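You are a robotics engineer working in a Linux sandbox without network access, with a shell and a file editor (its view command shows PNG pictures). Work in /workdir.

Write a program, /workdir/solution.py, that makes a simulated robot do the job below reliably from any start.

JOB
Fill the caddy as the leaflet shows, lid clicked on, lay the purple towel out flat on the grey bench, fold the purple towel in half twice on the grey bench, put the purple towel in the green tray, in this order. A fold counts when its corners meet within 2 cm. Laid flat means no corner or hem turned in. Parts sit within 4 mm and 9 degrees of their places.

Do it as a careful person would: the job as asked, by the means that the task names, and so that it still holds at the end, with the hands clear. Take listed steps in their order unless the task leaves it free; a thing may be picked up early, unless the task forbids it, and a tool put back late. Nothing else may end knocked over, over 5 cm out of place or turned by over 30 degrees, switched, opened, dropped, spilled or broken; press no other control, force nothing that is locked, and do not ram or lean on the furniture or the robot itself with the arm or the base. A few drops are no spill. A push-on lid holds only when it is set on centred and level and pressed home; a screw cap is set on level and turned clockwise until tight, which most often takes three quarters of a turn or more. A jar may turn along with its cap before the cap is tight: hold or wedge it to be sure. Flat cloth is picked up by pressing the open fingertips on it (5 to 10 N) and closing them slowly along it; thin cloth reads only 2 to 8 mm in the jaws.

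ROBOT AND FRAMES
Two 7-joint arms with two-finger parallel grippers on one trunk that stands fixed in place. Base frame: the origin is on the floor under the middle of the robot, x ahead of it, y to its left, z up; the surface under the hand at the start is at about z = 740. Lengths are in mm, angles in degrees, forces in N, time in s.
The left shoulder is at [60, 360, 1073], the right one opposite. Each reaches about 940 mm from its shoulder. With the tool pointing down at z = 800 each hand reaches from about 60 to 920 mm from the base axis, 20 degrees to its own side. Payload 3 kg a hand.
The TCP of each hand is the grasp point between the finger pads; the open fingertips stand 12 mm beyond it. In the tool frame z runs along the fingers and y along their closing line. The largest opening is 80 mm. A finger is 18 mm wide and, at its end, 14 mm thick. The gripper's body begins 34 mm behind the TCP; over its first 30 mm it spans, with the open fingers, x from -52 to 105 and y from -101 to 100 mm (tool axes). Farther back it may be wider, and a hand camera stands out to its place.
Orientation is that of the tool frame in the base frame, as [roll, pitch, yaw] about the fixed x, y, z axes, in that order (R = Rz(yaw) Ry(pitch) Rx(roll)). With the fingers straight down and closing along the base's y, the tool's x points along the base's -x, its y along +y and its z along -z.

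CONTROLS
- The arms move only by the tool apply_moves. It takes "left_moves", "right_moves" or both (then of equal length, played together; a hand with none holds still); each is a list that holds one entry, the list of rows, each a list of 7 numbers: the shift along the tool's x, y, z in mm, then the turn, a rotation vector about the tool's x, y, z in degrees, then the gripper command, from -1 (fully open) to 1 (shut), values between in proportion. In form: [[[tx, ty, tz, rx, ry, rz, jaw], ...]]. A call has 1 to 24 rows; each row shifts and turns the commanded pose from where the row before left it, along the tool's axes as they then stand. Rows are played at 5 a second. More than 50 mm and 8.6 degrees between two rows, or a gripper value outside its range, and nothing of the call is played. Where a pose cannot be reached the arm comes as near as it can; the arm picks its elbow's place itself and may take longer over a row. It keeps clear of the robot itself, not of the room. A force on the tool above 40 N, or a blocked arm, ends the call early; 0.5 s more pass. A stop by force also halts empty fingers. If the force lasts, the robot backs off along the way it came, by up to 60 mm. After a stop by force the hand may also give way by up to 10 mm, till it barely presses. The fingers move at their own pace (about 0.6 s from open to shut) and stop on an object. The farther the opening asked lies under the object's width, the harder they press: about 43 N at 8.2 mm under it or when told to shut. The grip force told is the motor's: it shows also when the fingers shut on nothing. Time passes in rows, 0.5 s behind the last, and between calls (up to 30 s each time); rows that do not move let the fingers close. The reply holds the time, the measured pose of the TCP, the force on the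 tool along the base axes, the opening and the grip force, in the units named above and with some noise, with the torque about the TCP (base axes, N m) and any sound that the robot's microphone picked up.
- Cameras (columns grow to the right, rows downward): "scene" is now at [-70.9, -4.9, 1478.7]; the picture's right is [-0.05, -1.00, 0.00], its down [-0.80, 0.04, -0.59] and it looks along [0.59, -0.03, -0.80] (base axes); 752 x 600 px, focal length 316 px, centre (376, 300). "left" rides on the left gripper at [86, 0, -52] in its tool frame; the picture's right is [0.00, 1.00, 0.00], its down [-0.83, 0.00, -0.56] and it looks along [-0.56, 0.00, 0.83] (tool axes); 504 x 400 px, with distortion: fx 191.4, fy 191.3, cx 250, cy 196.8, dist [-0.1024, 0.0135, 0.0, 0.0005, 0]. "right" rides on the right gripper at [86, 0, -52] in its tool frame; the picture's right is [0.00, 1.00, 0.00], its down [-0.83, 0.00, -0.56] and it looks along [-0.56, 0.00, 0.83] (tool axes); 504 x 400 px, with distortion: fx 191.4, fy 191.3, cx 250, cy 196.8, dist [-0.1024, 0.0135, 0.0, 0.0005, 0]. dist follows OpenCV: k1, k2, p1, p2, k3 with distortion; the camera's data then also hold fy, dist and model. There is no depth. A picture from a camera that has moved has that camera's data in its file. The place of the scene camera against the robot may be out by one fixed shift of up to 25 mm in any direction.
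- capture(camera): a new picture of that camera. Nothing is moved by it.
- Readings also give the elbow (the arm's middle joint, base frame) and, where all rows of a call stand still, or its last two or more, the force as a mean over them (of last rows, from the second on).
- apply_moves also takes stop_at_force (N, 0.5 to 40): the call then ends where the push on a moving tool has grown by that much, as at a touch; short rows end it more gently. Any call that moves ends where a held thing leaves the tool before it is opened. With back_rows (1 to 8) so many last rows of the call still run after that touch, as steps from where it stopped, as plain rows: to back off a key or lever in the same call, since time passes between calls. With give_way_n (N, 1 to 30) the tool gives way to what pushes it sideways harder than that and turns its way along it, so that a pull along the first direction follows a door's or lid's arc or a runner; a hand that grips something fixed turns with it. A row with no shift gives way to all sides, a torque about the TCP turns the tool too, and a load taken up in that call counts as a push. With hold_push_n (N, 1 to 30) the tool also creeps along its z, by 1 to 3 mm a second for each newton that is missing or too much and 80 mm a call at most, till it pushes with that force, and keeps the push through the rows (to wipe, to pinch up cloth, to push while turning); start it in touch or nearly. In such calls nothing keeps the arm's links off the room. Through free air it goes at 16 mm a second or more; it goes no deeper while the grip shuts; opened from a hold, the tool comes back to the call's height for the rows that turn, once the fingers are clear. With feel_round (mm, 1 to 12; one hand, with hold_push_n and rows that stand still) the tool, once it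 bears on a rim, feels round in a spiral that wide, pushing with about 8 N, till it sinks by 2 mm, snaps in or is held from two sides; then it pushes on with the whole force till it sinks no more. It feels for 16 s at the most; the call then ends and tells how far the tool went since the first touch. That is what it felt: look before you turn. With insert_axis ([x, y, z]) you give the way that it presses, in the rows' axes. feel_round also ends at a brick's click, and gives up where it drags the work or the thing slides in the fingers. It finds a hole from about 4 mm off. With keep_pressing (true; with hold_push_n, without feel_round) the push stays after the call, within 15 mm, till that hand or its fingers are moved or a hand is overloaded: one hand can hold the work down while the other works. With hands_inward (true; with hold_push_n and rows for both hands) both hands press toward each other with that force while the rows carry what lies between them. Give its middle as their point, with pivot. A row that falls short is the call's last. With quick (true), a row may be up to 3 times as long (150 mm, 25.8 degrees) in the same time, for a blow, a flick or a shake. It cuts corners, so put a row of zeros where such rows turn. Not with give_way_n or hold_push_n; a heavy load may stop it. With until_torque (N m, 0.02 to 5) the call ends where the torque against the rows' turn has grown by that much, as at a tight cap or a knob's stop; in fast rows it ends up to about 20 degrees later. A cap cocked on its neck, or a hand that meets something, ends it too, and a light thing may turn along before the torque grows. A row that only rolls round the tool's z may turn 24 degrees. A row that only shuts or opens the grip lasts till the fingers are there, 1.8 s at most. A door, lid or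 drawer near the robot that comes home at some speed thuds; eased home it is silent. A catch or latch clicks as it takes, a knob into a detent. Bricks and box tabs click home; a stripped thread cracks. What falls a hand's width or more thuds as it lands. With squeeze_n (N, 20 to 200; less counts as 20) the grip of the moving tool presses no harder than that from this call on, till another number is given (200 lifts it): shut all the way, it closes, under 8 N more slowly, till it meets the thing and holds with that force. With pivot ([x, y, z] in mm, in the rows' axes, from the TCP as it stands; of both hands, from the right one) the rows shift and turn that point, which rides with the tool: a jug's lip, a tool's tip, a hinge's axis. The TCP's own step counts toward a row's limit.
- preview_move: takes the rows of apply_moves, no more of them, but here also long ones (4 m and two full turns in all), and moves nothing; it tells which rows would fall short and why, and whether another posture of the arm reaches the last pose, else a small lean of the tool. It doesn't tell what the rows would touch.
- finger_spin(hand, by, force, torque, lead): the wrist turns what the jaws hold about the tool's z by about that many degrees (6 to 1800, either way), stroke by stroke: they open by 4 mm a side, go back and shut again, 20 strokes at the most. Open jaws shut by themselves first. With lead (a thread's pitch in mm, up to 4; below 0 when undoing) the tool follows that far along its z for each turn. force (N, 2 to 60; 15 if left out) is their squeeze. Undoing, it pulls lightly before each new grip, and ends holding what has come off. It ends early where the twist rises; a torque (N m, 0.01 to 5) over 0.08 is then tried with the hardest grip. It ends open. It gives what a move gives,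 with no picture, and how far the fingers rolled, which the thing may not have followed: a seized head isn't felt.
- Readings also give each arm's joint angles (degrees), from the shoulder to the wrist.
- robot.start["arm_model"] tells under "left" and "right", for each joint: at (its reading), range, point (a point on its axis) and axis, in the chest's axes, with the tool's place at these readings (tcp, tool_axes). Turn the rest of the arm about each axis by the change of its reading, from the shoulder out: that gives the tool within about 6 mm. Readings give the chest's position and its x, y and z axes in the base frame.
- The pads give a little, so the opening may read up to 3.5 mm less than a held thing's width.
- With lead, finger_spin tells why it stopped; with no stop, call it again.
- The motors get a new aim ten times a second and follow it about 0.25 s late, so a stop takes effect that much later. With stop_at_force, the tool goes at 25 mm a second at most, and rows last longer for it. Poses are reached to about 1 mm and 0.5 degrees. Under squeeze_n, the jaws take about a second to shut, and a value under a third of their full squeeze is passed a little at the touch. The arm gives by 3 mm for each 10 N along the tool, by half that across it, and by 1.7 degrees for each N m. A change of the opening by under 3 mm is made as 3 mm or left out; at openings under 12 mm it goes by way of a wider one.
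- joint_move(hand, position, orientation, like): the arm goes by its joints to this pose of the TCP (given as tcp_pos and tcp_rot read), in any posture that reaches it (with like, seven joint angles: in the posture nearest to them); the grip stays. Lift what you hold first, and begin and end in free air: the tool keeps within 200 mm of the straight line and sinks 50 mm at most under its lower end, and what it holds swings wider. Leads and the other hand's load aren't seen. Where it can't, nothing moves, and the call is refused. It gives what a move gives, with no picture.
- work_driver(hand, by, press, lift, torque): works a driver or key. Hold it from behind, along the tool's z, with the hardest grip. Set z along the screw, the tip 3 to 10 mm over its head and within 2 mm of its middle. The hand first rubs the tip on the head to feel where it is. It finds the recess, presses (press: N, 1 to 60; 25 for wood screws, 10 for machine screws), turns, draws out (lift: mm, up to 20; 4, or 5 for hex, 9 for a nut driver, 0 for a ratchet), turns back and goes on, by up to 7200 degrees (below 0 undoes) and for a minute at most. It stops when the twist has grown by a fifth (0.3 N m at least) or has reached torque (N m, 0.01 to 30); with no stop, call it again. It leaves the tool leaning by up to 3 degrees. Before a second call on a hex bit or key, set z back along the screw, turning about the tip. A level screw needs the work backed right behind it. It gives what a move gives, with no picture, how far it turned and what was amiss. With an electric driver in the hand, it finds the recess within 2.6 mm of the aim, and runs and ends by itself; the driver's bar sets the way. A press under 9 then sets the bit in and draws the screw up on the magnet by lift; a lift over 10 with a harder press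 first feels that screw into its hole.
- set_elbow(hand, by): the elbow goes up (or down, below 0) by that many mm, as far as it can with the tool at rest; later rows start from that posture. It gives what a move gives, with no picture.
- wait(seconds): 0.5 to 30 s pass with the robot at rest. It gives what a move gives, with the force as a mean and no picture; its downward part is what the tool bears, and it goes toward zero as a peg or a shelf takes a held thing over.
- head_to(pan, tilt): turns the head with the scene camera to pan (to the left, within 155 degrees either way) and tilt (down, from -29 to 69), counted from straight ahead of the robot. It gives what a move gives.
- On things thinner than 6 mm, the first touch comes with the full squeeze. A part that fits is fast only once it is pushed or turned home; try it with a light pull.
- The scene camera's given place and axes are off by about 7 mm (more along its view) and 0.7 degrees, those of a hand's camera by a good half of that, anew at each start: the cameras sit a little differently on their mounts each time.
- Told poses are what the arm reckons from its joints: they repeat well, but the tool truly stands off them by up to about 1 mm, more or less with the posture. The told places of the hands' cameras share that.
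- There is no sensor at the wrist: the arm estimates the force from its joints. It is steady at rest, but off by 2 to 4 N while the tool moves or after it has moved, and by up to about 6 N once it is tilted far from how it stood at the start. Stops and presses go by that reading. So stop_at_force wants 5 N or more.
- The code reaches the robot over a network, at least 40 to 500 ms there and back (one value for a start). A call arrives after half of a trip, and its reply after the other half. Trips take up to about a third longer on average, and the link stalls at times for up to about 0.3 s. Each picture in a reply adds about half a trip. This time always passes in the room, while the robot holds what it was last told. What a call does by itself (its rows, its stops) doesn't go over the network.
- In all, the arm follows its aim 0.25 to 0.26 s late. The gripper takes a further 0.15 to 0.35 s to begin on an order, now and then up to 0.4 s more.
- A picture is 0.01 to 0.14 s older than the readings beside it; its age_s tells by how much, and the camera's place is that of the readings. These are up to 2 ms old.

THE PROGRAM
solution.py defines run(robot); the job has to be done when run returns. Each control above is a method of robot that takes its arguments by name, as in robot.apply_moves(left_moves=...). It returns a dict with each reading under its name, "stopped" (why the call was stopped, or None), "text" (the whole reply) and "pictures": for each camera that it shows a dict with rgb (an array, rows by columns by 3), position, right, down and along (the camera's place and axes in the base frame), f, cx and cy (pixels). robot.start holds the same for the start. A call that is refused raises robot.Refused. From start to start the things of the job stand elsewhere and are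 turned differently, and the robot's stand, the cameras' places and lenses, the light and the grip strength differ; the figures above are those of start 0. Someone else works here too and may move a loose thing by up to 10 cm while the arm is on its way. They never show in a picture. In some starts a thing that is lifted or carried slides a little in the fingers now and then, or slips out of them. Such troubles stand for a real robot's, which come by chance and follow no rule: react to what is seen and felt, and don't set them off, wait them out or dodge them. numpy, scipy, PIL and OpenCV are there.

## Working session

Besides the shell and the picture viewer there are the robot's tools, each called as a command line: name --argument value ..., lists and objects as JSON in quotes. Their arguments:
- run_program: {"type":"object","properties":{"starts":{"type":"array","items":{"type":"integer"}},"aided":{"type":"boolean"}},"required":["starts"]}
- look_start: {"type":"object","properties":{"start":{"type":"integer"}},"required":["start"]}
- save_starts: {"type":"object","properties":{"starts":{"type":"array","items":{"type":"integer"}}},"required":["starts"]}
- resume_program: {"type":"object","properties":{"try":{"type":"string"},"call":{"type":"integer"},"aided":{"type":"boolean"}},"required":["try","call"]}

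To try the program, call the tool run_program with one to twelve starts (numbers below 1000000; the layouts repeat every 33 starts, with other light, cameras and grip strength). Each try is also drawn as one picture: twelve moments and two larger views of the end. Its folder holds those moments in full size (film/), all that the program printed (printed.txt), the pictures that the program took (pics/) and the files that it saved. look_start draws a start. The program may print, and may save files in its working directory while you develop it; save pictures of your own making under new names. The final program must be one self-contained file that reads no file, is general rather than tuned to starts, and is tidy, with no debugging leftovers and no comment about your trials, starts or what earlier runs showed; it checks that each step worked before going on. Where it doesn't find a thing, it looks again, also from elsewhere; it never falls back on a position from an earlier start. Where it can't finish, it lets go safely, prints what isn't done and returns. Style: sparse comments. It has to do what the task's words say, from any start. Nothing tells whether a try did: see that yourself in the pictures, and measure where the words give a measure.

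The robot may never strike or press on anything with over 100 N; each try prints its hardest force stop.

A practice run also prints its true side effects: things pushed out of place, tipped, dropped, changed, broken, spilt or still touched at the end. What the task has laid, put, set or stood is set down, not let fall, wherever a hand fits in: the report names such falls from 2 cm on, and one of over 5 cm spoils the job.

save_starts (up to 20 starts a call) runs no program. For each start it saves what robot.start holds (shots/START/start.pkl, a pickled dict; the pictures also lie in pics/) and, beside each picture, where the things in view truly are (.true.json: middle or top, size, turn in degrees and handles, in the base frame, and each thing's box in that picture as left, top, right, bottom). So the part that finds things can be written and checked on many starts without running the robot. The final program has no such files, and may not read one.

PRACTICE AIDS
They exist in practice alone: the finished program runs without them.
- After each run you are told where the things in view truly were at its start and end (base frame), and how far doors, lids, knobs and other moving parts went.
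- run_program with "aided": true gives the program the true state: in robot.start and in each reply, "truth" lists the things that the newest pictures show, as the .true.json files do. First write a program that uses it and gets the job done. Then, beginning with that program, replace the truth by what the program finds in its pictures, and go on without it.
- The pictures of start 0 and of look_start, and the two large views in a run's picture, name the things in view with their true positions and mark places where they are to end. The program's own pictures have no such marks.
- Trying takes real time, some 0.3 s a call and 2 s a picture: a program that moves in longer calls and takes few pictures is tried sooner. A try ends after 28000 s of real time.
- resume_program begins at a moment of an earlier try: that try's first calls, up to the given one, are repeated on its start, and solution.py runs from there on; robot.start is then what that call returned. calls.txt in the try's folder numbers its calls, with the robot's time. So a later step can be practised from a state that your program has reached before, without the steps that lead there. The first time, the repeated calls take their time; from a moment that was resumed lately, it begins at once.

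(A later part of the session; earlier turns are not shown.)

```bash
cd /workdir && cat src/60_filling.py
```

```text
FOUND = 0.4
PROBES = [(0, 0), (1.4, 0), (-1.4, 0), (0, 1.4), (0, -1.4), (2.8, 0), (-2.8, 0), (1.8, 1.8), (-1.8, 1.8), (1.8, -1.8), (-1.8, -1.8)]


class Filling:
    """Puts the parts into the caddy with the right hand."""

    def __init__(self, rig, room):
        self.hand, self.room = rig.right, room
        self.caddy, self.holder = make_caddy(), Thing("holder", [Piece(cuboid(15, 54, 0, 22), "white")])
        self.parts = {part.name: part for part in make_parts()}
        self.inside, self.views, self.closest = {}, [], None
        self.label_known = self.clicked = False

    def look(self, point, turns=()):
        """A picture from this point, by one of the given turns of the tool or else by one that is easy to reach."""
        bearing = heading(point[:2] - self.hand.chain.shoulder[:2])
        turns = [*turns, *(down(bearing + yaw, pitch) for yaw in (0, 45, -45, 90) for pitch in (20, 35, 5))]
        self.views.append(self.room.look_from(self.hand, [eye_at(point, R) for R in turns]))
        return self.views[-1]

    # -------- the work place

    def survey(self):
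        room = self.room
        room.things["unseen"] = [Prism(cuboid(300, 800, 870) + [550, 0, 0])]
        room.floors["board"] = Prism(cuboid(300, 300, BENCH + 8) + [500, -350, 0])
        self.find_caddy([vec(380, y, 1060) for y in (-310, -200, -400, -50)])
        board = self.caddy.pose * Pose([-105, 0, 0])
        room.wall = board.p[1] - 290
        room.floors["board"] = Prism(board(cuboid(165, 120, 0)))
        behind = Pose(vec(self.caddy.pose.p[:2], 0))
        room.things["behind"] = [Prism(behind(cuboid(150, 600, 810) + [235, 300, 0]))]
        room.things["behind"] += [Prism(behind(cuboid(100, 400, top) + [x + 100, 380, 0])) for x, top in ((110, 880), (135, 950), (160, 1010))]
        self.look(board([-100, 20, 270]), [down(0, 15)])
        self.place_parts(board, self.views[-2:])
        room.forget("unseen")
        self.calibrate()
        self.place_parts(self.caddy.pose * Pose([-105, 0, 0]), self.views[-6:-4])

    def find_caddy(self, stations):
        for station in stations:
            view = self.look(station, [down(0, 10)])
            self.room.floors.pop("caddy", None)
            pose, score = self.caddy.search([view], self.room, [yawed(angle) for angle in range(-90, 90, 6)], (9, 9, 0.3, 0.2, 0.2, 6))
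            if score > 0.5:
                return self.set_caddy(pose)
        raise Trouble("the caddy is not to be seen")

    def set_caddy(self, pose):
        self.caddy.pose = pose
        self.room.floors["caddy"] = Prism(pose(self.caddy.points))
        self.room.seen["caddy"] = [(self.caddy.pieces[0], pose)]
        for name, local in self.inside.items():
            self.room.note(self.parts[name], pose * local)

    def flat_caddy(self):
        return Pose(vec(self.caddy.pose.p[:2], self.room.floors["board"].top), yawed(heading(self.caddy.pose.R[:, 0])))

    def track_caddy(self, view, screens=()):
        screens = [*self.room.screens("caddy"), *screens]
        pose, score = fit(self.caddy.pieces, self.flat_caddy(), [view], (3, 3, 0.5, 0.2, 0.2, 2), screens, reaches=(5, 2.5, 1.2, 1))
        if score > 0.6:
            self.set_caddy(pose)
        return score > 0.6

    def calibrate(self):
        """Works out how the camera sits on the hand from four views of the caddy."""
        for _ in range(2):
            stations = [Pose([x, y, 142], down(yaw, pitch)) for x, y, yaw, pitch in ((0, -20, -70, 0), (32, 0, 0, 0), (0, 20, 80, 0), (0, 0, 0, 20))]
            views = [self.room.look_from(self.hand, [self.flat_caddy() * pose, self.flat_caddy() * stations[3]]) for pose in stations]
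            self.views += views
            for pieces, reaches in ((self.caddy.pieces[:1], (9, 6, 4)), (self.caddy.pieces, (2.5, 1.5, 1))):
                self.caddy.pose, score = fit(pieces, self.flat_caddy(), views, (9, 9, 0.2, 0.1, 0.1, 3), self.room.screens("caddy"), None, reaches, True)
            if score > 0.8:
                return self.set_caddy(self.caddy.pose)
            self.hand.mount = np.zeros(6)
            self.find_caddy([self.caddy.pose([-150, y, 300]) for y in (0, 100)])
        raise Trouble("the caddy cannot be measured")

    def place_parts(self, board, views):
        """A first idea of where the holder and all the parts stand."""
        room, pins = self.room, [part for part in self.parts.values() if part.pin]
        room.note(self.holder, board * Pose([-136, -60, 0]))
        for _ in range(2):
            for part in pins:
                room.note(part, self.holder.pose * Pose([0, part.socket, 2]))
            room.note(self.holder, fit(self.holder.pieces, self.holder.pose, views, (2, 2, 0.1, 0.1, 0.1, 0.5), room.screens("holder"), reaches=(3, 1.5))[0])
        for name in ("block", "brush", "bottle", "lid", "jar"):
            part = self.parts[name]
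            pose, score = part.search(views, room, part.upright(), STANDING)
            if score > 0.3:
                room.note(part, pose)

    # -------- finding a part

    def measure(self, part, views):
        """The pose that suits these views, near where the part is thought to be, and how well it does."""
        screens, pose = self.room.screens(part.name), part.pose
        if part.pin and pose.tilt < 30:
            return fit(part.pieces, pose, views, IN_SOCKET, screens, Pose(pose([0, 0, 22])), (9, 5, 2.5, 1.2, 1))
        anchor = Pose(pose(part.middle))
        seeds = [pose * Pose([0, 0, 0], yawed(angle)) for angle in ((0, -20, 20) if part.period == 90 and pose.tilt < 30 else (0,))]
        firm = max((fit(part.pieces, seed, views, STANDING, screens, anchor) for seed in seeds), key=lambda one: one[1])
        loose = fit(part.pieces, firm[0], views, LOOSE, screens, anchor)
        return loose if loose[1] > firm[1] + 0.08 else firm

    def close_look(self, part):
        pose = part.pose
        if part.pin and pose.tilt < 30:
            side = np.sign(self.caddy.pose.p[0] - 105 - pose.p[0])
            view = self.look(vec(pose.p[:2] + [65 * side, 35], pose.p[2] + 195), [down(0, 36 if side > 0 else 10)])
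        else:
            view = self.look(vec(pose(part.middle)[:2], pose(part.points)[:, 2].max() + 105), [down(self.hand.yaw, 12)])
        if self.room.floors["caddy"].aside(pose.p[None])[0] < 0:
            self.track_caddy(view)
        pose, score = self.measure(part, [view])
        if score > FOUND:
            self.closest = view
            self.room.note(part, pose)
        return score > FOUND

    def find(self, part):
        """Looks closely at a part, and all round for it if it is not where it was."""
        if part.pose is not None and self.close_look(part):
            return
        self.inside.pop(part.name, None)
        self.room.forget(part.name)
        self.label_known &= part.name != "bottle"
        self.room.things["unseen"] = [Prism(cuboid(300, 800, BENCH + 36 + part.height) + [550, 0, 0])]
        stations = [self.flat_caddy()([x, y, 280]) for x, y in ((-170, -40), (-110, 80), (-10, 0), (-200, 120), (-110, 270), (-130, -110))]
        views = [self.look(stations[0], [down(0, 20)])]
        try:
            for station in stations[1:]:
                views.append(self.look(station, [down(0, 20)]))
                if not self.track_caddy(views[-1]) and station is stations[2]:
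                    self.find_caddy(stations[:2])
                ways = [(part.upright(), STANDING, 0.1)] + [(part.toppled(), LOOSE, 0)] * (part.name not in ("block", "lid"))
                found = [(*part.search(views[-2:], self.room, turns, spread), favour) for turns, spread, favour in ways]
                pose, score, _ = max(found, key=lambda one: one[1] + one[2])
                if score > 0.3:
                    self.room.note(part, pose)
                    if self.close_look(part):
                        return
                    self.room.forget(part.name)
        finally:
            self.room.forget("unseen")
        part.pose = None
        raise Trouble(f"the {part.name} is not to be seen")

    def find_label(self, bottle):
        """Turns the bottle's frame so that the face with the label is the one at -x."""
        patch = np.c_[np.full(25, -12.5), lattice((-6, 6), (11, 23), step=3)]
        faces = [bottle.pose * Pose([0, 0, 0], yawed(angle)) for angle in range(0, 360, 90)]
        screens, paleness = self.room.screens(), [[] for _ in faces]
        views = [view for view in self.views[-40:] if norm(view.camera().p - bottle.pose.p) < 260]
        for corner in (45, 225, 135, 315, None):
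            for view in views:
                pose, score = fit(bottle.pieces, bottle.pose, [view], (1, 1, 0.1, 0.1, 0.1, 1), self.room.screens("bottle"), reaches=(2,))
                for face, values in zip(faces, paleness):
                    points = (pose * bottle.pose.inv() * face)(patch)
                    if score > 0.35 and area(view.pixels(points)[hull_order(view.pixels(points))]) > 40 and view.shows(points, screens).all():
                        values.append(np.mean(view.sample(view.sat, view.pixels(points)[None])) < 0.42)
            votes = [np.mean(values) if values else 0.5 for values in paleness]
            if max(votes) > 0.7 or sorted(votes)[2] < 0.3 < max(votes):
                self.room.note(bottle, faces[int(np.argmax(votes))])
                self.label_known = True
                return
            if corner is not None:
                away = heading(bottle.pose.R[:, 0]) + corner
                views = [self.look(bottle.pose([0, 0, 150]) + vec(100 * toward(away), 0), [down(away + 180, 0)])]
        raise Trouble("the bottle's label is not to be seen")

    def targets(self, part):
        """The poses in which a part is rightly in the caddy, in the caddy's frame."""
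        seat = part.seat if part.name != "lid" else self.inside["jar"].p + [0, 0, 29]
        return [Pose(seat, yawed(angle)) for angle in part.turns]

    def in_place(self, part):
        local = self.caddy.pose.inv() * part.pose
        miss = local(part.middle) - self.targets(part)[0](part.middle)
        askew = abs(wrap(heading(local.R[:, 0]), 360 / len(part.turns))) if part.period else 0
        proven = {"lid": self.clicked, "bottle": self.label_known}.get(part.name, True)
        return proven and norm(miss[:2]) < 3.5 and abs(miss[2]) < 2.8 and max(local.tilt, askew) < 7

    # -------- moving a part

    def strain(self, pose, grasp, but):
        clear = self.room.clearance(pose(gripper_points(grasp.opening)), but)
        facing = wrap(heading(np.cross(pose.R[:, 1], UP)) - 45) + 45
        return np.inf if clear < 1.5 else 15 - min(clear, 15) + 30 * (clear < 3) + 0.02 * abs(facing)

    def awkwardness(self, hand, pose):
        twist = self.room.posture_for(hand, [pose.shifted(60 * UP), pose])[1]
        return 0 if twist < TAME else 6 + twist / 20

    def grasps(self, part):
        lying = part.pose.tilt > 45
        pitches = (45, 60, 75, 90, -45) if lying else (0, 12, 22, 32, 42, 52, -15, -30)
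        for pitch, (yaw, shift, width), higher in itertools.product(pitches, part.grasps, (0, 10, 20) if part.pin and not lying else (0,)):
            grasp = Grasp(part, yaw, shift, width, pitch, higher)
            if lying:
                pick = part.pose * grasp.tool
                if abs(pick.R[2, 1]) > 0.12 or pick.R[2, 2] > -0.6:
                    continue
                fingers = pick(gripper_points(grasp.opening))
                grasp.tool = part.pose.inv() * pick.shifted(UP * max(0, (self.room.level(fingers) + 1.2 - fingers[:, 2]).max()))
            yield grasp

    def plan(self, hand, part, goals):
        """The easiest grasp with which the part can be picked up and brought to one of the goals: its cost, itself, and that goal."""
        but, best, tries = [part.name, "jar" if part.name == "lid" else ""], (np.inf, None, None), 0
        picks = [(grasp.cost + self.strain(part.pose * grasp.tool, grasp, [part.name]), grasp) for grasp in self.grasps(part)]
        for cost, grasp in sorted(picks, key=lambda one: one[0]):
            if cost >= best[0] - 2 or tries > 12:
                break
            pick = part.pose * grasp.tool
            cost += self.awkwardness(hand, pick)
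            if cost < best[0]:
                tries += best[1] is not None
                costs = [cost + self.strain(goal * grasp.tool, grasp, but) + 0.02 * norm(pick.offset_to(goal * grasp.tool)[3:]) for goal in goals]
                for i in np.argsort(costs)[:4]:
                    if costs[i] < best[0]:
                        best = min(best, (costs[i] + self.awkwardness(hand, goals[i] * grasp.tool), grasp, goals[i]), key=lambda plan: plan[0])
        return best

    def free_places(self, part):
        board = self.room.floors["board"]
        places = lattice(*zip(board.hull.min(0), board.hull.max(0)), step=12)
        prisms = self.room.obstacles([part.name]) + [self.room.floors["caddy"]]
        space = np.min([prism.aside(places) for prism in prisms] + [-1.6 * board.aside(places)], axis=0)
        return [Pose(vec(places[space.argmax()], board.top), yawed(angle)) for angle in ANY_WAY]

    def still_there(self, part, view):
        pose, score = self.measure(part, [self.closest, view])
        there = score > 0.3 and self.measure(part, [view])[1] > 0.2 and norm(pose(part.middle) - part.pose(part.middle)) < 4
        if there and (part.pin or part.pose.tilt > 1):
            self.room.note(part, pose)
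        return there

    def pick_up(self, hand, part, grasp):
        """Returns the part's pose in the tool's frame, or None if it was not caught."""
        room = self.room
        pick = part.pose * grasp.tool
        rise = part.pose(part.points)[:, 2].max() + 12 - pick(gripper_points(0))[:, 2].min()
        hand.jaws(grasp.opening)
        room.travel(hand, pick.shifted(rise * UP), [pick], 12, [part.name])
        if hand is self.hand and not self.still_there(part, hand.look()):
            return None
        pick = part.pose * grasp.tool
        hand.settle(pick.shifted(rise * UP))
        if hand.move(pick, stop_at_force=8)["stopped"] and hand.pose.p[2] > pick.p[2] + 3:
            hand.move(pick.shifted(rise * UP))
            return None
        hand.settle(pick)
        held = grasp.tool.inv().shifted(hand.pose.inv()(pick.p) * [1, 0, 1])
        hand.jaws(grasp.shut, grasp.shut)
        if not grasp.holds(hand):
            self.let_go(hand, part, grasp)
            return None
        self.inside.pop(part.name, None)
        room.forget(part.name)
        hand.load = held(part.points)
        hand.move(pick.shifted((45 if part.pin else 22) * UP), mm=16)
        return held

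    def in_hand(self, part, held, view):
        """Where the part really is in the fingers, and how well it was seen."""
        tool = view.tool
        spread = (1.5, 0.3, 1.5, 0.3, 1.5, 2 if part.name == "bottle" else 0.3)
        pose, score = fit(part.pieces, tool * held, [view], spread, self.room.screens(), tool, (5, 2.5, 1.2, 1))
        return tool.inv() * pose, score

    def let_go(self, hand, part, grasp):
        hand.load = np.empty((0, 3))
        hand.move((hand.pose.shifted(0.3 * UP), hand.opening), *[(hand.pose.shifted(0.3 * UP), grasp.opening)] * 3)
        hand.move(hand.aim.shifted((part.height - part.grip + 20) * UP), mm=20)

    def set_down(self, hand, part, grasp, held, goal):
        put = goal * held.inv()
        self.room.travel(hand, put.shifted((28 if part.pin else 12) * UP), [put], 12, mm=30)
        if grasp.holds(hand):
            hand.move(put.shifted(-4 * UP), mm=4, stop_at_force=6)
        self.room.note(part, goal)
        self.let_go(hand, part, grasp)

    def put_in(self, part, grasp, held, target):
        """Carries the part to its pocket and lowers it in, trying round about where it meets the rim."""
        hand, room = self.hand, self.room
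        clear = (14 if part.name == "lid" else part.depth + 6) * UP
        if part.pin:
            seen, score = self.in_hand(part, held, hand.look())
            held = seen if score > 0.3 else held
        for _ in range(3):
            put = self.caddy.pose * target * held.inv()
            if grasp.holds(hand):
                room.travel(hand, put.shifted(clear), [put], 12, ["jar"] * (part.name == "lid"), 30)
            if not grasp.holds(hand):
                break
            view = hand.look()
            if self.track_caddy(view, [(piece, view.tool * held) for piece in part.pieces if piece.solid]):
                break
            self.find_caddy([self.flat_caddy()([-150, y, 300]) for y in (0, 100)])
        if not grasp.holds(hand):
            part.pose = None
            return self.let_go(hand, part, grasp)
        seen, score = self.in_hand(part, held, view)
        if score > 0.3 and part.name != "stick" and (part.pin or norm(seen.p - held.p) > 1.5):
            held = seen
        put = self.caddy.pose * target * held.inv()
        sideways = put.R[:, 1]
        for ahead, aside in PROBES:
            trial = put.shifted(ahead * np.cross(sideways, UP) + aside * sideways)
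            hand.move(trial.shifted(clear))
            hand.settle(trial.shifted(clear), 0.4)
            hand.move(trial.shifted(-UP), mm=3, stop_at_force=6)
            if part.name == "lid" or hand.pose.p[2] < put.p[2] + 4:
                break
            hand.move(hand.aim.shifted(4 * UP))
        else:
            hand.move(put.shifted(clear))
            return self.put_back(part, grasp, held)
        if part.name == "lid":
            self.press_lid()
        if part.name == "stick":
            self.lean(hand.pose * held)
        self.inside[part.name] = Pose(vec((self.caddy.pose.inv() * hand.pose * held).p[:2], target.p[2]), target.R)
        room.note(part, self.caddy.pose * self.inside[part.name])
        self.let_go(hand, part, grasp)

    def put_back(self, part, grasp, held):
        goals = [self.holder.pose * Pose([0, part.socket, 2], yawed(angle)) for angle in part.turns] if part.pin else self.free_places(part)
        self.set_down(self.hand, part, grasp, held, min(goals, key=lambda goal: self.strain(goal * held.inv(), grasp, [part.name])))

    def press_lid(self):
        hand = self.hand
        way = (hand.aim.R.T @ -UP).tolist()
        self.clicked = "snap" in hand.move(*[hand.aim] * 12, hold_push_n=28, insert_axis=way)["text"]
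        if not self.clicked:
            hand.move(hand.pose.shifted(UP))
            self.clicked = "snap" in hand.move(*[hand.aim] * 4, hold_push_n=28, feel_round=4, insert_axis=way)["text"]

    def lean(self, stick):
        """Rests the stick lightly on the rim of its wide hole, so that it cannot fall over to the far side."""
        hand = self.hand
        sideways = hand.pose.R[:, 1]
        rim = Pose(stick([0, 0, 24]))
        hand.move((rim * Pose(1.6 * sideways, turn(1.8 * np.cross(UP, sideways))) * rim.inv() * hand.pose).shifted(0.3 * UP))

    def transfer(self, part):
        """Takes the part to its pocket if that can be done in one go, else to a free place on the board."""
        hand, helper = self.hand, self.hand.rig.left
        cost, grasp, goal = np.inf, None, None
        if part.name == "bottle" and part.pose.tilt < 45 and not self.label_known:
            self.find_label(part)
        if part.name != "bottle" or self.label_known:
            cost, grasp, goal = self.plan(hand, part, [self.caddy.pose * target for target in self.targets(part)])
        direct = True
        for other, extra in ((hand, 20), (helper, 45)):
            if cost > extra + 20 and not part.pin:
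                plan = self.plan(other, part, self.free_places(part))
                if plan[0] + extra < cost:
                    hand, direct, (cost, grasp, goal) = other, False, (plan[0] + extra, *plan[1:])
        if grasp is None:
            raise Trouble(f"there is no room to grasp the {part.name}")
        if hand is helper:
            self.room.travel(self.hand, Pose(self.hand.chain.shoulder + [560, -40, 90], down(0)))
        try:
            held = self.pick_up(hand, part, grasp)
            if held is not None and direct:
                self.put_in(part, grasp, held, self.caddy.pose.inv() * goal)
            elif held is not None:
                self.set_down(hand, part, grasp, held, goal)
        finally:
            if len(hand.load):
                hand.move(hand.aim.at_height(BENCH + 10), mm=5, stop_at_force=6)
                self.let_go(hand, part, grasp)
            if hand is helper:
                self.room.park(helper)

    def install(self, part):
        if part.name == "lid" and "jar" not in self.inside:
            raise Trouble("the jar is not in the caddy")
        for tries_left in range(6, -1, -1):
            self.find(part)
            if self.in_place(part):
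                self.inside[part.name] = self.caddy.pose.inv() * part.pose
                return
            if tries_left:
                self.transfer(part)
        raise Trouble(f"the {part.name} does not sit in its place")

    def run(self):
        """Returns what could not be done."""
        self.survey()
        waiting, troubles = list(self.parts.values()), {}
        for _ in range(2):
            for part in waiting[:]:
                try:
                    self.install(part)
                    waiting.remove(part)
                except Trouble as trouble:
                    troubles[part.name] = str(trouble)
        return [troubles[part.name] for part in waiting]
```

```bash
cd /workdir && cat dev/aid.py dev/hooks.py dev/f1.py dev/off.py dev/shapes.py
```

```text
# ---- dev aids
import time, pickle
T0 = time.time()
LOG = []
TAG = ['']
_call = Rig.call
SKIP = ('t:', 'left_', 'right_', 'chest', 'head pan', 'taken', 'hardest', 'stops so')
def _traced(self, control, **kw):
    try:
        r = _call(self, control, **kw)
    except Exception as e:
        print('   REFUSED', control, e, flush=True); raise
    self.n = getattr(self, 'n', 0) + 1
    if control == 'capture':
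        LOG.append((TAG[0], kw['camera'], dict(r), {k: v for k, v in self.state.items() if k not in ('pictures', 'arm_model')}))
        return r
    if not VERBOSE[0]: return r
    hs = [h for h in ('left', 'right') if h + '_moves' in kw or kw.get('hand') == h]
    opts = {k: v for k, v in kw.items() if not k.endswith('_moves') and k not in ('hand', 'position', 'orientation', 'like')}
    s = self.state
    print('#%d' % self.n, TAG[0], control[:5], opts or '', 't=%.1f' % s['t'], 'STOP' if r.get('stopped') else '',
          *['| %s p%s f%s gap %.1f gf %.0f q%s e%d' % (h[0], s[h + '_tcp_pos'], [round(x) for x in s[h + '_wrist_force']], s[h + '_finger_gap'], s[h + '_grasp_force'], [round(x) for x in s[h + '_joint angles']], s[h + '_elbow'][1]) for h in hs], 'real %.0f' % (time.time() - T0), flush=True)
    for l in r['text'].split('\n'):
        if l.strip() and not l.startswith(SKIP) and 'joints allow' not in l: print('   !', l.split('; the commanded')[0][:400], flush=True)
    return r
VERBOSE = [True]
Rig.call = _traced
def tag(t): TAG[0] = t
def truth(r, name):
    for t in r.get('truth', []):
        if t['name'] == name and ('centre' in t or 'box' in t): return t
def save_log(name='log.pkl'): pickle.dump(LOG, open(name, 'wb'))
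_init = Rig.__init__
def _resume_init(self, robot):
    if 'left_tcp_pos' not in robot.start or 'arm_model' not in robot.start:
        st = dict(robot.wait(seconds=0.5)); st['arm_model'] = pickle.loads(bytes.fromhex(ARM_MODEL)); robot.start = st
    _init(self, robot)
Rig.__init__ = _resume_init
ARM_MODEL = '80027d71002858040000006c65667471017d7102285802000000617471035d71042847403cb5c28f5c28f647403e1eb851eb851f473fe6b851eb851eb847405560000000000047bfd33333333333334740501147ae147ae147403d70a3d70a3d7165580500000072616e676571055d7106285d71072847c064800000000000474064800000000000655d71082847c058c00000000000474058c00000000000655d71092847c064800000000000474064800000000000655d710a28474018000000000000474065c00000000000655d710b2847c064800000000000474064800000000000655d710c2847c040800000000000474066600000000000655d710d2847c06a20000000000047405dc0000000000065655805000000706f696e74710e5d710f285d71102847404e000000000000474076800000000000470000000000000000655d71112847404e000000000000474076800000000000470000000000000000655d711228474068e33333333333474071bccccccccccd47407114cccccccccd655d71132847407053333333333347406f13333333333347406cfccccccccccd655d7114284740828e666666666647404e8ccccccccccd47406189999999999a655d7115284740828e666666666647404e8ccccccccccd47406189999999999a655d711628474084f4cccccccccd47403199999999999a474040c00000000000656558040000006178697371175d7118285d71192847000000000000000047000000000000000047bff0000000000000655d711a28473fdebedfa43fe5c9473fec10624dd2f1aa470000000000000000655d711b2847bfdc2a9930be0ded473fcedc5d6388659547bfebae147ae147ae655d711c28473fdf58e219652bd4473febe5c91d14e3bd47bf79652bd3c36113655d711d2847bfe91d14e3bcd35b473fdc6a7ef9db22d1473fdbac710cb295ea655d711e28473fdf79a6b50b0f28473febdcc63f14120647bf56f0068db8bac7655d711f2847bf4d7dbf487fcb92473f6205bc01a36e2f473ff000000000000065655806000000736c6964657371205d7121288989898989898965580300000074637071225d712328474084f5999999999a4740314ccccccccccd47c050a00000000000655809000000746f6f6c5f6178657371245d7125285d71262847bff0000000000000473f33a92a3055326147bf4d7dbf487fcb92655d712728473f33a92a30553261473ff000000000000047bf6205bc01a36e2f655d712828473f4d7dbf487fcb9247bf6205bc01a36e2f47bff00000000000006565755805000000726967687471297d712a2868035d712b2847bfe6b851eb851eb847c03635c28f5c28f6473fc0a3d70a3d70a44740618fae147ae148473faeb851eb851eb847404edeb851eb851f47bfe33333333333336568055d712c285d712d2847c0648000000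00000474064800000000000655d712e2847c058c00000000000474058c00000000000655d712f2847c064800000000000474064800000000000655d713028474018000000000000474065c00000000000655d71312847c064800000000000474064800000000000655d71322847c040800000000000474066600000000000655d71332847c06a20000000000047405dc000000000006565680e5d7134285d71352847404e00000000000047c076800000000000470000000000000000655d71362847404e00000000000047c076800000000000470000000000000000655d71372847c04dc0000000000047c076680000000000474072480000000000655d713828474030e6666666666647c07674cccccccccd4740743b3333333333655d713928474078a1999999999a47c076b3333333333347406ad00000000000655d713a28474078a1999999999a47c076b3333333333347406ad00000000000655d713b2847407e21999999999a47c076c3333333333347405ad9999999999a656568175d713c285d713d28470000000000000000470000000000000000473ff0000000000000655d713e28473f8999999999999a473fefff2e48e8a71e470000000000000000655d713f2847bfd832ca57a786c2473f73404ea4a8c155473feda027525460aa655d714028473f85182a9930be0e473fefff2e48e8a71e47bf4d7dbf487fcb92655d714128473fec2de00d1b717647bf8374bc6a7ef9db47bfde52bd3c361134655d714228473f85e9e1b089a027473fefff2e48e8a71e470000000000000000655d71432847bf33a92a3055326147000000000000000047bff0000000000000656568205d714428898989898989896568225d71452847407e21999999999a47c076c3333333333347401d99999999999a6568245d7146285d71472847bff0000000000000473f33a92a30553261473f33a92a30553261655d714828473f33a92a30553261473ff0000000000000470000000000000000655d71492847bf33a92a3055326147000000000000000047bff0000000000000656575752e'
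import os, re, builtins
START = int(re.search(r'start(\d+)', os.getcwd()).group(1)) if re.search(r'start(\d+)', os.getcwd()) else 0
_out = open('out.txt', 'w')
def print(*a, flush=True): builtins.print(*a, file=_out, flush=True)
NAMES = dict(jar='hand cream jar', lid='cream jar lid', block='sanding block', bottle='nail oil bottle', file='nail file', stick='cuticle stick', brush='dusting brush', pen='dotting pen')
np.set_printoptions(precision=1, suppress=True, linewidth=200)
def last_truth(name):
    for t in LOG[-1][2].get('truth', []):
        if t['name'] == name and 'centre' in t: return t
def ypr(R): return '%d/%d' % (heading(np.cross(R[:, 1], UP)), np.degrees(np.arctan2(R[2, 0], -R[2, 2])))
def hook(cls, name, after=None):
    f = getattr(cls, name)
    def g(self, *a, **k):
        old = TAG[0]; p = next((x for x in a if isinstance(x, Thing)), None)
        TAG[0] = ((p.name + ' ') if p else '') + name
        try:
            r = f(self, *a, **k)
            if after: after(self, r, *a)
            return r
        except Trouble as e:
            print('>> TROUBLE', TAG[0], e); raise
        finally: TAG[0] = old
    setattr(cls, name, g)
def _close(self, r, part):
    t = last_truth(NAMES[part.name]); c = last_truth('wooden caddy'); s = ''
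    if t and part.pose is not None:
        s = 'err %s tilt %.1f/%s' % (part.pose(part.middle) - t['centre'], part.pose.tilt, t['tilt'])
        if part.period: s += ' yaw %.1f' % wrap(heading(part.pose.R[:, 0]) - t['yaw'] - 90, 360 if part.name == 'bottle' and self.label_known else part.period)
        if c: s += ' true miss %s' % (np.array(t['centre']) - c['centre'] - part.seat - part.middle + [0, 0, 14])
    print('>> CLOSE', part.name, r, '%.2f' % SCORE[0], s)
SCORE = [0]
_measure = Filling.measure
def measure(self, part, views):
    r = _measure(self, part, views); SCORE[0] = r[1]
    if 'still' in TAG[0]: print('   measure', len(views), '%.2f' % r[1], r[0](part.middle) - part.pose(part.middle), 'tilt %.1f' % r[0].tilt)
    return r
Filling.measure = measure
hook(Filling, 'close_look', _close)
hook(Filling, 'calibrate', lambda s, r: print('>> MOUNT', s.hand.mount, s.caddy.pose.p))
hook(Filling, 'plan', lambda s, r, h, p, g: print('>> PLAN', p.name, h.name, '%.0f' % r[0], r[1] and (ypr((p.pose * r[1].tool).R), ypr((r[2] * r[1].tool).R), r[1].width, r[1].tool.p)))
hook(Filling, 'in_hand', lambda s, r, p, held, v: print('>> INHAND', p.name, '%.2f' % r[1], 'foot', r[0].p - held.p, 'turn', turn_of(r[0].R @ held.R.T)))
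hook(Filling, 'still_there', lambda s, r, *a: r or print('>> NOT THERE'))
hook(Filling, 'pick_up', lambda s, r, h, p, g: r is None and print('>> MISSED', p.name))
for n in ('survey', 'find', 'find_label', 'put_in', 'set_down', 'put_back', 'press_lid', 'lean', 'let_go', 'install', 'find_caddy'): hook(Filling, n)
_track = Filling.track_caddy
def track(self, view, screens=()):
    old = self.caddy.pose; r = _track(self, view, screens); print('   caddy', r, old.offset_to(self.caddy.pose)); return r
Filling.track_caddy = track
def run(robot):
    rig = Rig(robot); room = Room(rig); F = Filling(rig, room)
    try:
        room.park(rig.left)
        print('>> LEFT OVER', F.run())
        room.look_from(rig.right, [eye_at(F.caddy.pose([-40, 0, 240]), down(0, 20))])
        c = last_truth('wooden caddy'); C = Pose([*c['centre'][:2], 748], yawed(c['yaw'] + 90))
        for p in F.parts.values():
            t = last_truth(NAMES[p.name]); print('>> END', p.name, t and (C.inv()(t['centre']) - p.seat - p.middle, t['tilt'], t['yaw']))
    finally:
        save_log()
"""offline helpers"""
import glob,pickle,types,sys
src=''.join(open(f).read() for f in sorted(glob.glob('/workdir/src/*.py')))
open('/tmp/allsrc.py','w').write(src); sys.path.insert(0,'/tmp')
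from allsrc import *
def pose_of(rd,h): return Pose(rd[h+'_tcp_pos'],Rotation.from_euler('xyz',rd[h+'_tcp_rot'],degrees=True).as_matrix())
def load(d):
    L=pickle.load(open(d+'/log.pkl','rb')); hands={h:types.SimpleNamespace(mount=np.zeros(6),name=h) for h in('left','right')}; out=[]
    for tag,cam,rep,rd in L:
        if cam=='scene': continue
        v=View(rep['pictures'][cam],hands[cam],pose_of(rd,cam),rd[cam+'_finger_gap']); v.tag=tag; v.cam=cam; v.rd=rd; v.truth={t['name']:t for t in rep.get('truth',[]) if 'centre' in t}; out.append(v)
    return out
def start_views(s):
    st=pickle.load(open('/workdir/shots/%d/start.pkl'%s,'rb'))
    return [View(st['pictures'][h],types.SimpleNamespace(mount=np.zeros(6),name=h),pose_of(st,h),80) for h in('left','right')]
TRUTH=pickle.load(open('/workdir/truth.pkl','rb'))
def runs(p): return sorted(glob.glob('/workdir/runs/%s*'%p),key=lambda s:int(s.split('start')[1]))
def bgr(v): return np.clip(v.rgb[...,::-1],0,255).astype(np.uint8).copy()
def tile(ims,cols,sc=1,name='/workdir/pics/a.png'):
    h=max(i.shape[0] for i in ims); w=max(i.shape[1] for i in ims)
    ims=[cv2.copyMakeBorder(i,0,h-i.shape[0],0,w-i.shape[1],0) for i in ims]
    while len(ims)%cols: ims.append(ims[0]*0)
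    im=np.vstack([np.hstack(ims[i:i+cols]) for i in range(0,len(ims),cols)])
    cv2.imwrite(name,cv2.resize(im,None,fx=sc,fy=sc,interpolation=cv2.INTER_AREA if sc<1 else cv2.INTER_CUBIC))
np.set_printoptions(precision=1,suppress=True,linewidth=200)
from off import *
def pocket(x,y,*h): return Piece((ring(h[0],0) if len(h)==1 else cuboid(*h,0))+[x,y,0])
CADDY=[Piece(cuboid(50,105,-28,0),'wood'),pocket(-20,72,22),pocket(-20,12,13.5,13.5),pocket(-20,-60,13,36),pocket(28,78,3,10.5),pocket(28,30,4),pocket(28,-16,5.5),pocket(28,-72,13)]
SH=dict(jar=[Piece(lathe((0,20),(26,20)),'cream'),Piece(lathe((26,17.5),(35,17.5)),'cream')],
 lid=[Piece(lathe((0,21),(12,21)),'leaf'),Piece(ring(16,12),'white')],
 block=[Piece(cuboid(12,35,0,24),'mint')],
 bottle=[Piece(cuboid(12.5,12.5,0,36),'amber'),Piece(lathe((42,7.5),(66,7.5)),'white')],
 stick=[Piece(lathe((0,2.5),(110,2.5)),'wood')],
 file=[Piece(cuboid(2,9,0,110),'red')],
 brush=[Piece(lathe((0,11),(42,11)),'maroon'),Piece(lathe((42,12),(64,17),(76,14.5)),'pink')],
 pen=[Piece(lathe((0,4),(92,4)),'blue')])
NAMES = dict(jar='hand cream jar', lid='cream jar lid', block='sanding block', bottle='nail oil bottle', file='nail file', stick='cuticle stick', brush='dusting brush', pen='dotting pen')
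H=dict(jar=35,lid=12,block=24,bottle=66,file=110,stick=110,brush=78,pen=111)
def tpose(v,n):
    t=v.truth.get(NAMES[n])
    return t and Pose(np.array(t['centre'])-UP*H[n]/2 if n=='block' else [*t['centre'][:2],t['foot_top_z'][0]],yawed(t['yaw']+90))
def calibrate(V):
    C=[v for v in V if v.tag=='cal']; c=C[0].truth['wooden caddy']['centre']
    scr=[(p,tpose(C[0],n)) for n in SH if tpose(C[0],n) for p in SH[n] if p.solid]
    P,s=fit(CADDY[:1],Pose([c[0],c[1],776]),C,[9,9,.3,.1,.1,3],scr,reaches=(6,4),calibrate=True)
    P,s=fit(CADDY,Pose([*P.p[:2],776],yawed(heading(P.R[:,0]))),C,[9,9,.3,.1,.1,3],scr,reaches=(2.5,1.5,1),calibrate=True)
    return P,s
def draw(v,pieces,pose,sc=3,crop=70,screens=(),reach=1.5,centre=None):
    c=v.pixels(pose(np.vstack([p.points for p in pieces]).mean(0)) if centre is None else centre); o=np.round(c).astype(int)-crop
    M=np.array([[sc,0,-o[0]*sc],[0,sc,-o[1]*sc]],float); im=cv2.warpAffine(bgr(v),M,(2*crop*sc,2*crop*sc),flags=cv2.INTER_CUBIC)
    hid=[*screens,*((p,pose) for p in pieces if p.solid)]
    for p in pieces:
        pts,nr,_=v.contour(p,pose,hid)
        if not len(pts): continue
        off,m=v.edges(p,pts,nr,reach); px=v.pixels(pts)
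        for q,n,d,w in zip(px,nr,off,m):
            cv2.circle(im,tuple(np.round((q-o)*sc).astype(int).tolist()),1,(0,255,255) if w>.4 else (0,0,255),-1)
    return im
MOUNTS=pickle.load(open('/workdir/dev/mounts.pkl','rb'))
def loadc(d):
    V=load(d); V[0].hand.mount=MOUNTS[d]; return V
```

```bash
cd /workdir && cat dev/tw.py dev/e2.py dev/e3.py dev/e4.py
```

```text
def tw(rig, name, cam='scene'):
    tag(name)
    t = truth(rig.call('capture', camera=cam), 'purple towel')
    if t is None and cam == 'scene': return tw(rig, name, 'left')
    print('TOWEL', name, '#%d' % rig.n, t and (np.array(t['own_corners']).astype(int).tolist(), t['lies_open'], t['top_z']))
    return t
def own(t): return np.array(t['own_corners'])
def to(hand, goal, inward=0):
    q = hand.chain.posture(goal, inward)
    if q is None: print('no posture'); hand.move(goal)
    else: hand.swing(goal, q)
def close_on(rig, hands, force=7, n=12, pre=4, drift=None):
    ways = {}
    for h in hands:
        o = h.opening
        os_ = [o] * pre + list(np.linspace(o, 0, n + 1)[1:]) + [0, 0]
        d = np.zeros(3) if drift is None else drift[h]
        ways[h] = [(h.aim.shifted(h.aim.R[:, 0] * 0.1 * (i % 2) + d * (o - x) / o), x) for i, x in enumerate(os_)]
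    r = rig.move(ways, hold_push_n=force)
    if r['stopped']: rig.move({h: [(h.aim, 0)] * 2 for h in hands})
def look(rig, name, c, z=950, yaw=0):
    L = rig.left
    cam = np.array(c[:2]) + 0
    L.move(Pose(vec(cam + 55 * toward(yaw), z), down(yaw, 20)))
    t = tw(rig, name, 'left')
    v = View(LOG[-1][2]['pictures']['left'], L, L.pose)
    t['edge'] = v.on_level(outline(blobs(v.coloured(268, 22, 0.17), 200)[0]), 752)
    return t
def result(name, t, u, v):
    c = own(t)[:, :2]
    d = max(norm(a - b) for a in c for b in c)
    print('RESULT', name, np.round((c - c.mean(0)) @ np.array([u, v]).T).astype(int).tolist(), 'spread %.0f' % d, t['lies_open'], t['top_z'])
def flatten(rig, spread=False):
    L, R = rig.left, rig.right
    c = own(tw(rig, 'start'))[:, :2]
    e = unit(c[3] - c[2]); n = -across(e)
    pr, pl = c[2] + 20 * e + 25 * n, c[3] - 20 * e + 25 * n
    a = heading(e)
    gr, gl = Pose(vec(pr, 759), down(a)), Pose(vec(pl, 759), down(a - 180))
    rig.move({R: [gr.at_height(950)], L: [gl.at_height(950)]})
    rig.move({R: [(gr, 40)], L: [(gl, 40)]})
    close_on(rig, [R, L])
    mid = c.mean(0)[1] + 20
    def both(x, z, o=0): return (Pose([x, mid - 116, z], down(90)), o), (Pose([x, mid + 116, z], down(-90)), o)
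    def run(pts, **kw):
        w = [both(*p) for p in pts]
        rig.move({R: [s[0] for s in w], L: [s[1] for s in w]}, **kw)
    rig.move({R: [gr.at_height(820)], L: [gl.at_height(820)]}, mm=25)
    run([(450, 1075), (640, 1075)], mm=32)
    run([(600, 1035), (540, 990), (450, 895), (350, 790), (318, 760)], mm=22)
    if spread:
        run([(318, 757), (318, 757, 15), (318, 757, 30), (318, 757, 45), (318, 757, 55), (318, 757, 55), (318, 820, 55), (380, 920, 55)], mm=35)
    else:
        run([(318, 760, 40), (318, 760, 40), (318, 820, 40), (380, 920, 40)], mm=35)
    return own(tw(rig, 'flat'))[:, :2]
def fold1(rig, c, roll=0, bias=0):
    L, R = rig.left, rig.right
    u = unit(c[0] + c[1] - c[2] - c[3]); v = across(u); a = heading(v)
    pr, pl = (c[1] + c[2]) / 2 + 26 * v + bias * u, (c[0] + c[3]) / 2 - 26 * v + bias * u
    def run(pts, **kw):
        rig.move({h: [(Pose(vec(p + f * u, z), turn(vec(-v * r, 0)) @ down(y)), o) for f, z, r, o in pts] for h, p, y in ((R, pr, a), (L, pl, a - 180))}, **kw)
    run([(0, 850, 0, 50), (0, 759, 0, 50)])
    close_on(rig, [R, L])
    tw(rig, 'pinched1')
    run([(0, 800, 0, 0), (50, 928, 0, 0), (90, 928, 0, 0)], mm=28)
    tw(rig, 'hang1')
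    run([(50, 885, roll / 2, 0), (0, 845, roll, 0), (-70, 785, roll, 0), (-100, 764, roll, 0)], mm=20)
    run([(-100, 766, roll, 30), (-100, 766, roll, 30), (-115, 820, 0, 30), (-20, 930, 0, 30)], mm=35)
    R.move(Pose([430, pr[1] - 150, 1000], down(45)))
    return look(rig, 'fold1', c.mean(0) - 30 * u), u, v

def transfer(rig, t, w, kind, u, v, tray):
    """w points from the corners to the second spine"""
    L = rig.left; n = across(w); e = t['edge']
    mid = ((e @ n).max() + (e @ n).min()) / 2
    front = (e @ w)[np.abs(e @ n - mid) < 12].max()
    p = w * front + n * mid
    if kind == 'corner':
        w2 = unit(w * 137 - u * 160); p = e[np.argmax(e @ w2)]; w = w2; n = across(w)
    yaw = heading(n); yaw = wrap(yaw + 20, 180) - 20
    def P(f, z, r=0, o=0, p=p, w=w, yaw=yaw): return (Pose(vec(p + f * w, z), turn(vec(across(w) * r, 0)) @ down(yaw)), o)
    if kind in ('roll', 'corner'):
        r, o = 30, 60
        L.move(P(0, 860, r, o), P(-8, 800, r, o), P(-10, 774, r, o))
        L.move(P(-13, 772, r, 45), P(-13, 769, r - 3, 30), P(-11, 766, r - 6, 15), P(-9, 764, r - 8, 0), P(-9, 764, r - 8, 0), P(-9, 764, r - 8, 0)); r = 22; f0 = -9
    elif kind == 'roll2':
        r, o = 15, 70
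        L.move(P(-22, 860, r, o), P(-22, 768, r, o))
        close_on(rig, [L], force=6, n=14); f0 = -22
    else:
        r, o = 0, 70
        L.move(P(-25, 860, r, o), P(-25, 772, r, o))
        close_on(rig, [L], force=8, n=14); f0 = -25
    t = tw(rig, 'regrasp', 'left'); result('regrasp', t, u, v); print('GAP', L.gap)
    top = 960 if kind == 'corner' else 910
    L.move(P(f0, 800, r), P(f0 - 30, 850, r), P(f0 - 60, top, r), P(f0 - 60, top + 20, r), mm=25)
    tw(rig, 'hang3')
    c = np.array(tray['centre'][:2]); a = tray['yaw']
    a = min([a + 90 * k for k in range(-4, 5)], key=lambda x: abs(wrap(x - heading(w if kind != 'corner' else unit(w * 137 + across(w) * 160)))))
    turnby = wrap(a - heading(w if kind != 'corner' else unit(w * 137 + across(w) * 160)))
    w3 = toward(heading(w) + turnby); half = 100 if kind == 'corner' else 65
    def Q(f, z, r=0, o=0): return P(f + half, z, r, o, c, w3, yaw + turnby)
    k = 1.4 if kind == 'corner' else 1
    L.move(Q(-140 * k, top + 20, r), Q(-135 * k, top - 5, r))
    L.move(Q(-105 * k, top - 45 * k, r), Q(-65 * k, top - 80 * k, r), Q(-20, 797, r), Q(0, 778, r), mm=18)
    L.move(Q(0, 779, r, 45), Q(0, 779, r, 45), Q(15, 840, r / 2, 45), Q(0, 930, 0, 45), mm=30)
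    t = look(rig, 'tray', c); result('tray', t, toward(heading(u) + turnby), toward(heading(v) + turnby))
VARS = [dict(kind='two', o=80, roll=25, re='roll'), dict(kind='two', o=80, roll=25, re='vert'), dict(kind='two', o=60, roll=25, re='corner'), dict(kind='two', o=60, roll=25, re='roll2'),
        dict(kind='two', o=70, roll=0, re='vert'), dict(kind='two', o=70, roll=42, re='roll'), dict(kind='end', re='roll', push=1), dict(kind='end', re='roll2', push=0)]
def run(robot):
    rig = Rig(robot); L, R = rig.left, rig.right
    k = START // 33 - 1; V = VARS[k]; print('VAR', V)
    try:
        c = flatten(rig, spread=True)
        tray = [t for e in LOG for t in e[2].get('truth', []) if t['name'] == 'green tray' and 'centre' in t]
        t, u, v = fold1(rig, c, roll=15, bias=6)
        tray = truth(LOG[-1][2], 'green tray') and [t for e in LOG for t in e[2].get('truth', []) if t['name'] == 'green tray' and 'centre' in t][-1]
        c = own(t)[:, :2]
        a = heading(u)
        if V['kind'] == 'two':
            pr, pl = c.mean(0) - 130 * u - 8 * v, c.mean(0) - 28 * u - 8 * v
            def go(*pts, **kw):
                rig.move({h: [(Pose(vec(p + f * v, z), turn(vec(-u * r, 0)) @ down(y, -13)), o) for f, z, r, o in pts] for h, p, y in ((R, pr, a), (L, pl, a - 180))}, **kw)
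            L.move(Pose(vec(pl + 60 * u, 930), down(-90)), Pose(vec(pl + 60 * u, 930), down(a - 180, -13)))
            R.move(Pose(vec(pr - 30 * u, 930), down(a, -13)))
            go((0, 860, 0, V['o']), (0, 765, 0, V['o']))
            close_on(rig, [R, L], force=10, n=17)
            tw(rig, 'pinched2', 'left'); print('GAP', R.gap, L.gap)
            r = V['roll']
            go((0, 800, 0, 0), (-20, 905, 0, 0), (-50, 905, r, 0), mm=25)
            tw(rig, 'hang2')
            zf = 795 if r > 30 else 772
            go((-20, 865, r, 0), (20, 830, r, 0), (60, zf + 15, r, 0), (85, zf, r, 0), mm=18)
            tw(rig, 'down2')
            go((85, zf + 2, r, 45), (85, zf + 2, r, 45), (105, 840, r / 2, 45), (90, 920, 0, 45), mm=30)
            rig.move({R: [Pose([430, pr[1] - 250, 1000], down(30))], L: [Pose(vec(pl + 60 * u + 100 * v, 950), down(-90))]})
            w = v; where = c.mean(0) - 80 * u + 20 * v
        else:
            end = (c[1] + c[2]) / 2; o = 60
            p = end - 80 * u + v * (o / 2 - 8)
            def P(f, z, r=0, o=0): return (Pose(vec(p + f * v, z), turn(vec(u * r, 0)) @ down(a)), o)
            L.move(P(0, 850, 6, o), P(0, 761, 6, o))
            close_on(rig, [L], force=8, n=17, drift={L: vec(v * o / 2, 0)})
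            f0 = o / 2; f1 = 275 - 50 - (o / 2 - 8) - (11 if V['push'] else 22)
            L.move(P(f0, 790), P(f0 + 35, 835), P((f0 + f1) / 2 + 10, 850, 10), P(f1 - 25, 825, 20), P(f1, 790, 25), mm=20)
            tw(rig, 'down2')
            L.move(P(f1, 790, 25, 40), P(f1, 790, 25, 40), P(f1 + 5, 840, 10, 40), P(f1, 900, 0, 40), mm=25)
            w = -v; where = c.mean(0) - 80 * u + 70 * v
            if V['push']:
                t = look(rig, 'unpushed', where); result('unpushed', t, u, v); c2 = own(t)[:, :2]
                q = c2[3] - 14 * u
                def P(f, z): return (Pose(vec(q + (f + 14) * v, z), down(a)), 0)
                L.move(P(40, 830), P(40, 754.5)); L.move(P(0, 754.5), P(0, 754.5), P(25, 754.5), P(25, 850), mm=10)
        t = look(rig, 'fold2', where); result('fold2', t, u, v)
        transfer(rig, t, w, V['re'], u, v, tray)
    finally:
        save_log()
def run(robot):
    rig = Rig(robot); L, R = rig.left, rig.right
    VERBOSE[0] = False
    def pair(c, a, d, pitch, roll=0):
        v = vec(toward(a), 0); T = turn(v * roll)
        return Pose(c - v * d / 2, T @ down(a, pitch)), Pose(c + v * d / 2, T @ down(a - 180, pitch))
    c = np.array([430., 40, 880])
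    for a in (90, 135, 180, 45, 0):
        r, l = pair(c, a, 300, 0)
        rig.move({R: [r], L: [l]})
        for pitch in (0, -12, -22):
            for roll in (0, 30, -30):
                if roll and pitch != -22: continue
                r, l = pair(c, a, 260, pitch, roll); rig.move({R: [r], L: [l]})
                r, l = pair(c, a, 80, pitch, roll); rep = rig.move({R: [r], L: [l]}, mm=20)
                print(a, pitch, roll, 'dist %.0f' % norm(R.pose.p - L.pose.p), np.round(R.pose.offset_to(r)), np.round(L.pose.offset_to(l)), R.reading('elbow'), [x[:150] for x in rep['text'].split('\n') if x.strip() and not x.startswith(SKIP) and 'joints allow' not in x][:1])
                if norm(R.pose.offset_to(r)) + norm(L.pose.offset_to(l)) > 4 and not rep['stopped']: print('   aim kept?')
                r, l = pair(c, a, 260, pitch, 0); rig.move({R: [r], L: [l]})
                for h, g in ((R, r), (L, l)):
                    if norm(h.pose.offset_to(g)) > 4: h.aim = h.pose; h.move(g)
        if a == 180:
            r, l = pair(c, 90, 300, 0); rig.move({R: [pair(c, 135, 300, 0)[0], r], L: [pair(c, 135, 300, 0)[1], l]})
def run(robot):
    rig = Rig(robot); L, R = rig.left, rig.right
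    u, v = np.array([1., 0]), np.array([0., 1]); a = 0
    try:
        p = L.pose.p[:2]; L.opening = 0
        def P(f, z, r=0, o=0): return (Pose(vec(p + f * v, z), turn(vec(u * r, 0)) @ down(a)), o)
        f1 = 203 - 30 - 28
        L.move(P(0, 790), P(35, 835), P(f1 / 2 + 10, 850, 10), P(f1 - 25, 825, 20), P(f1, 790, 25), mm=20)
        tw(rig, 'down2', 'left')
        L.move(P(f1, 790, 25, 40), P(f1, 790, 25, 40), P(f1 + 5, 840, 10, 40), P(f1, 900, 0, 40), mm=25)
        where = np.array([410., 110])
        t = look(rig, 'fold2', where); result('fold2', t, u, v)
        for i, (force, back, by) in enumerate([(2, 25, 15), (4, 25, 15)]):
            c = own(t)[:, :2]
            q = c[2] - 25 * u - back * v
            def P(f, z): return (Pose(vec(q + f * v, z), down(0)), 0)
            L.move(P(0, 830), P(0, 778))
            L.move(*[L.aim.shifted([0.1 * (i % 2), 0, 0]) for i in range(10)], hold_push_n=force)
            g = L.aim
            L.move(g.shifted(vec(by * v, 0)), mm=2.5, hold_push_n=force)
            result('pressed', tw(rig, 'pressed%d' % i, 'left'), u, v)
            L.move(L.aim.at_height(830))
            t = look(rig, 'pulled%d' % i, where); result('pulled', t, u, v)
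    finally:
        save_log()
```

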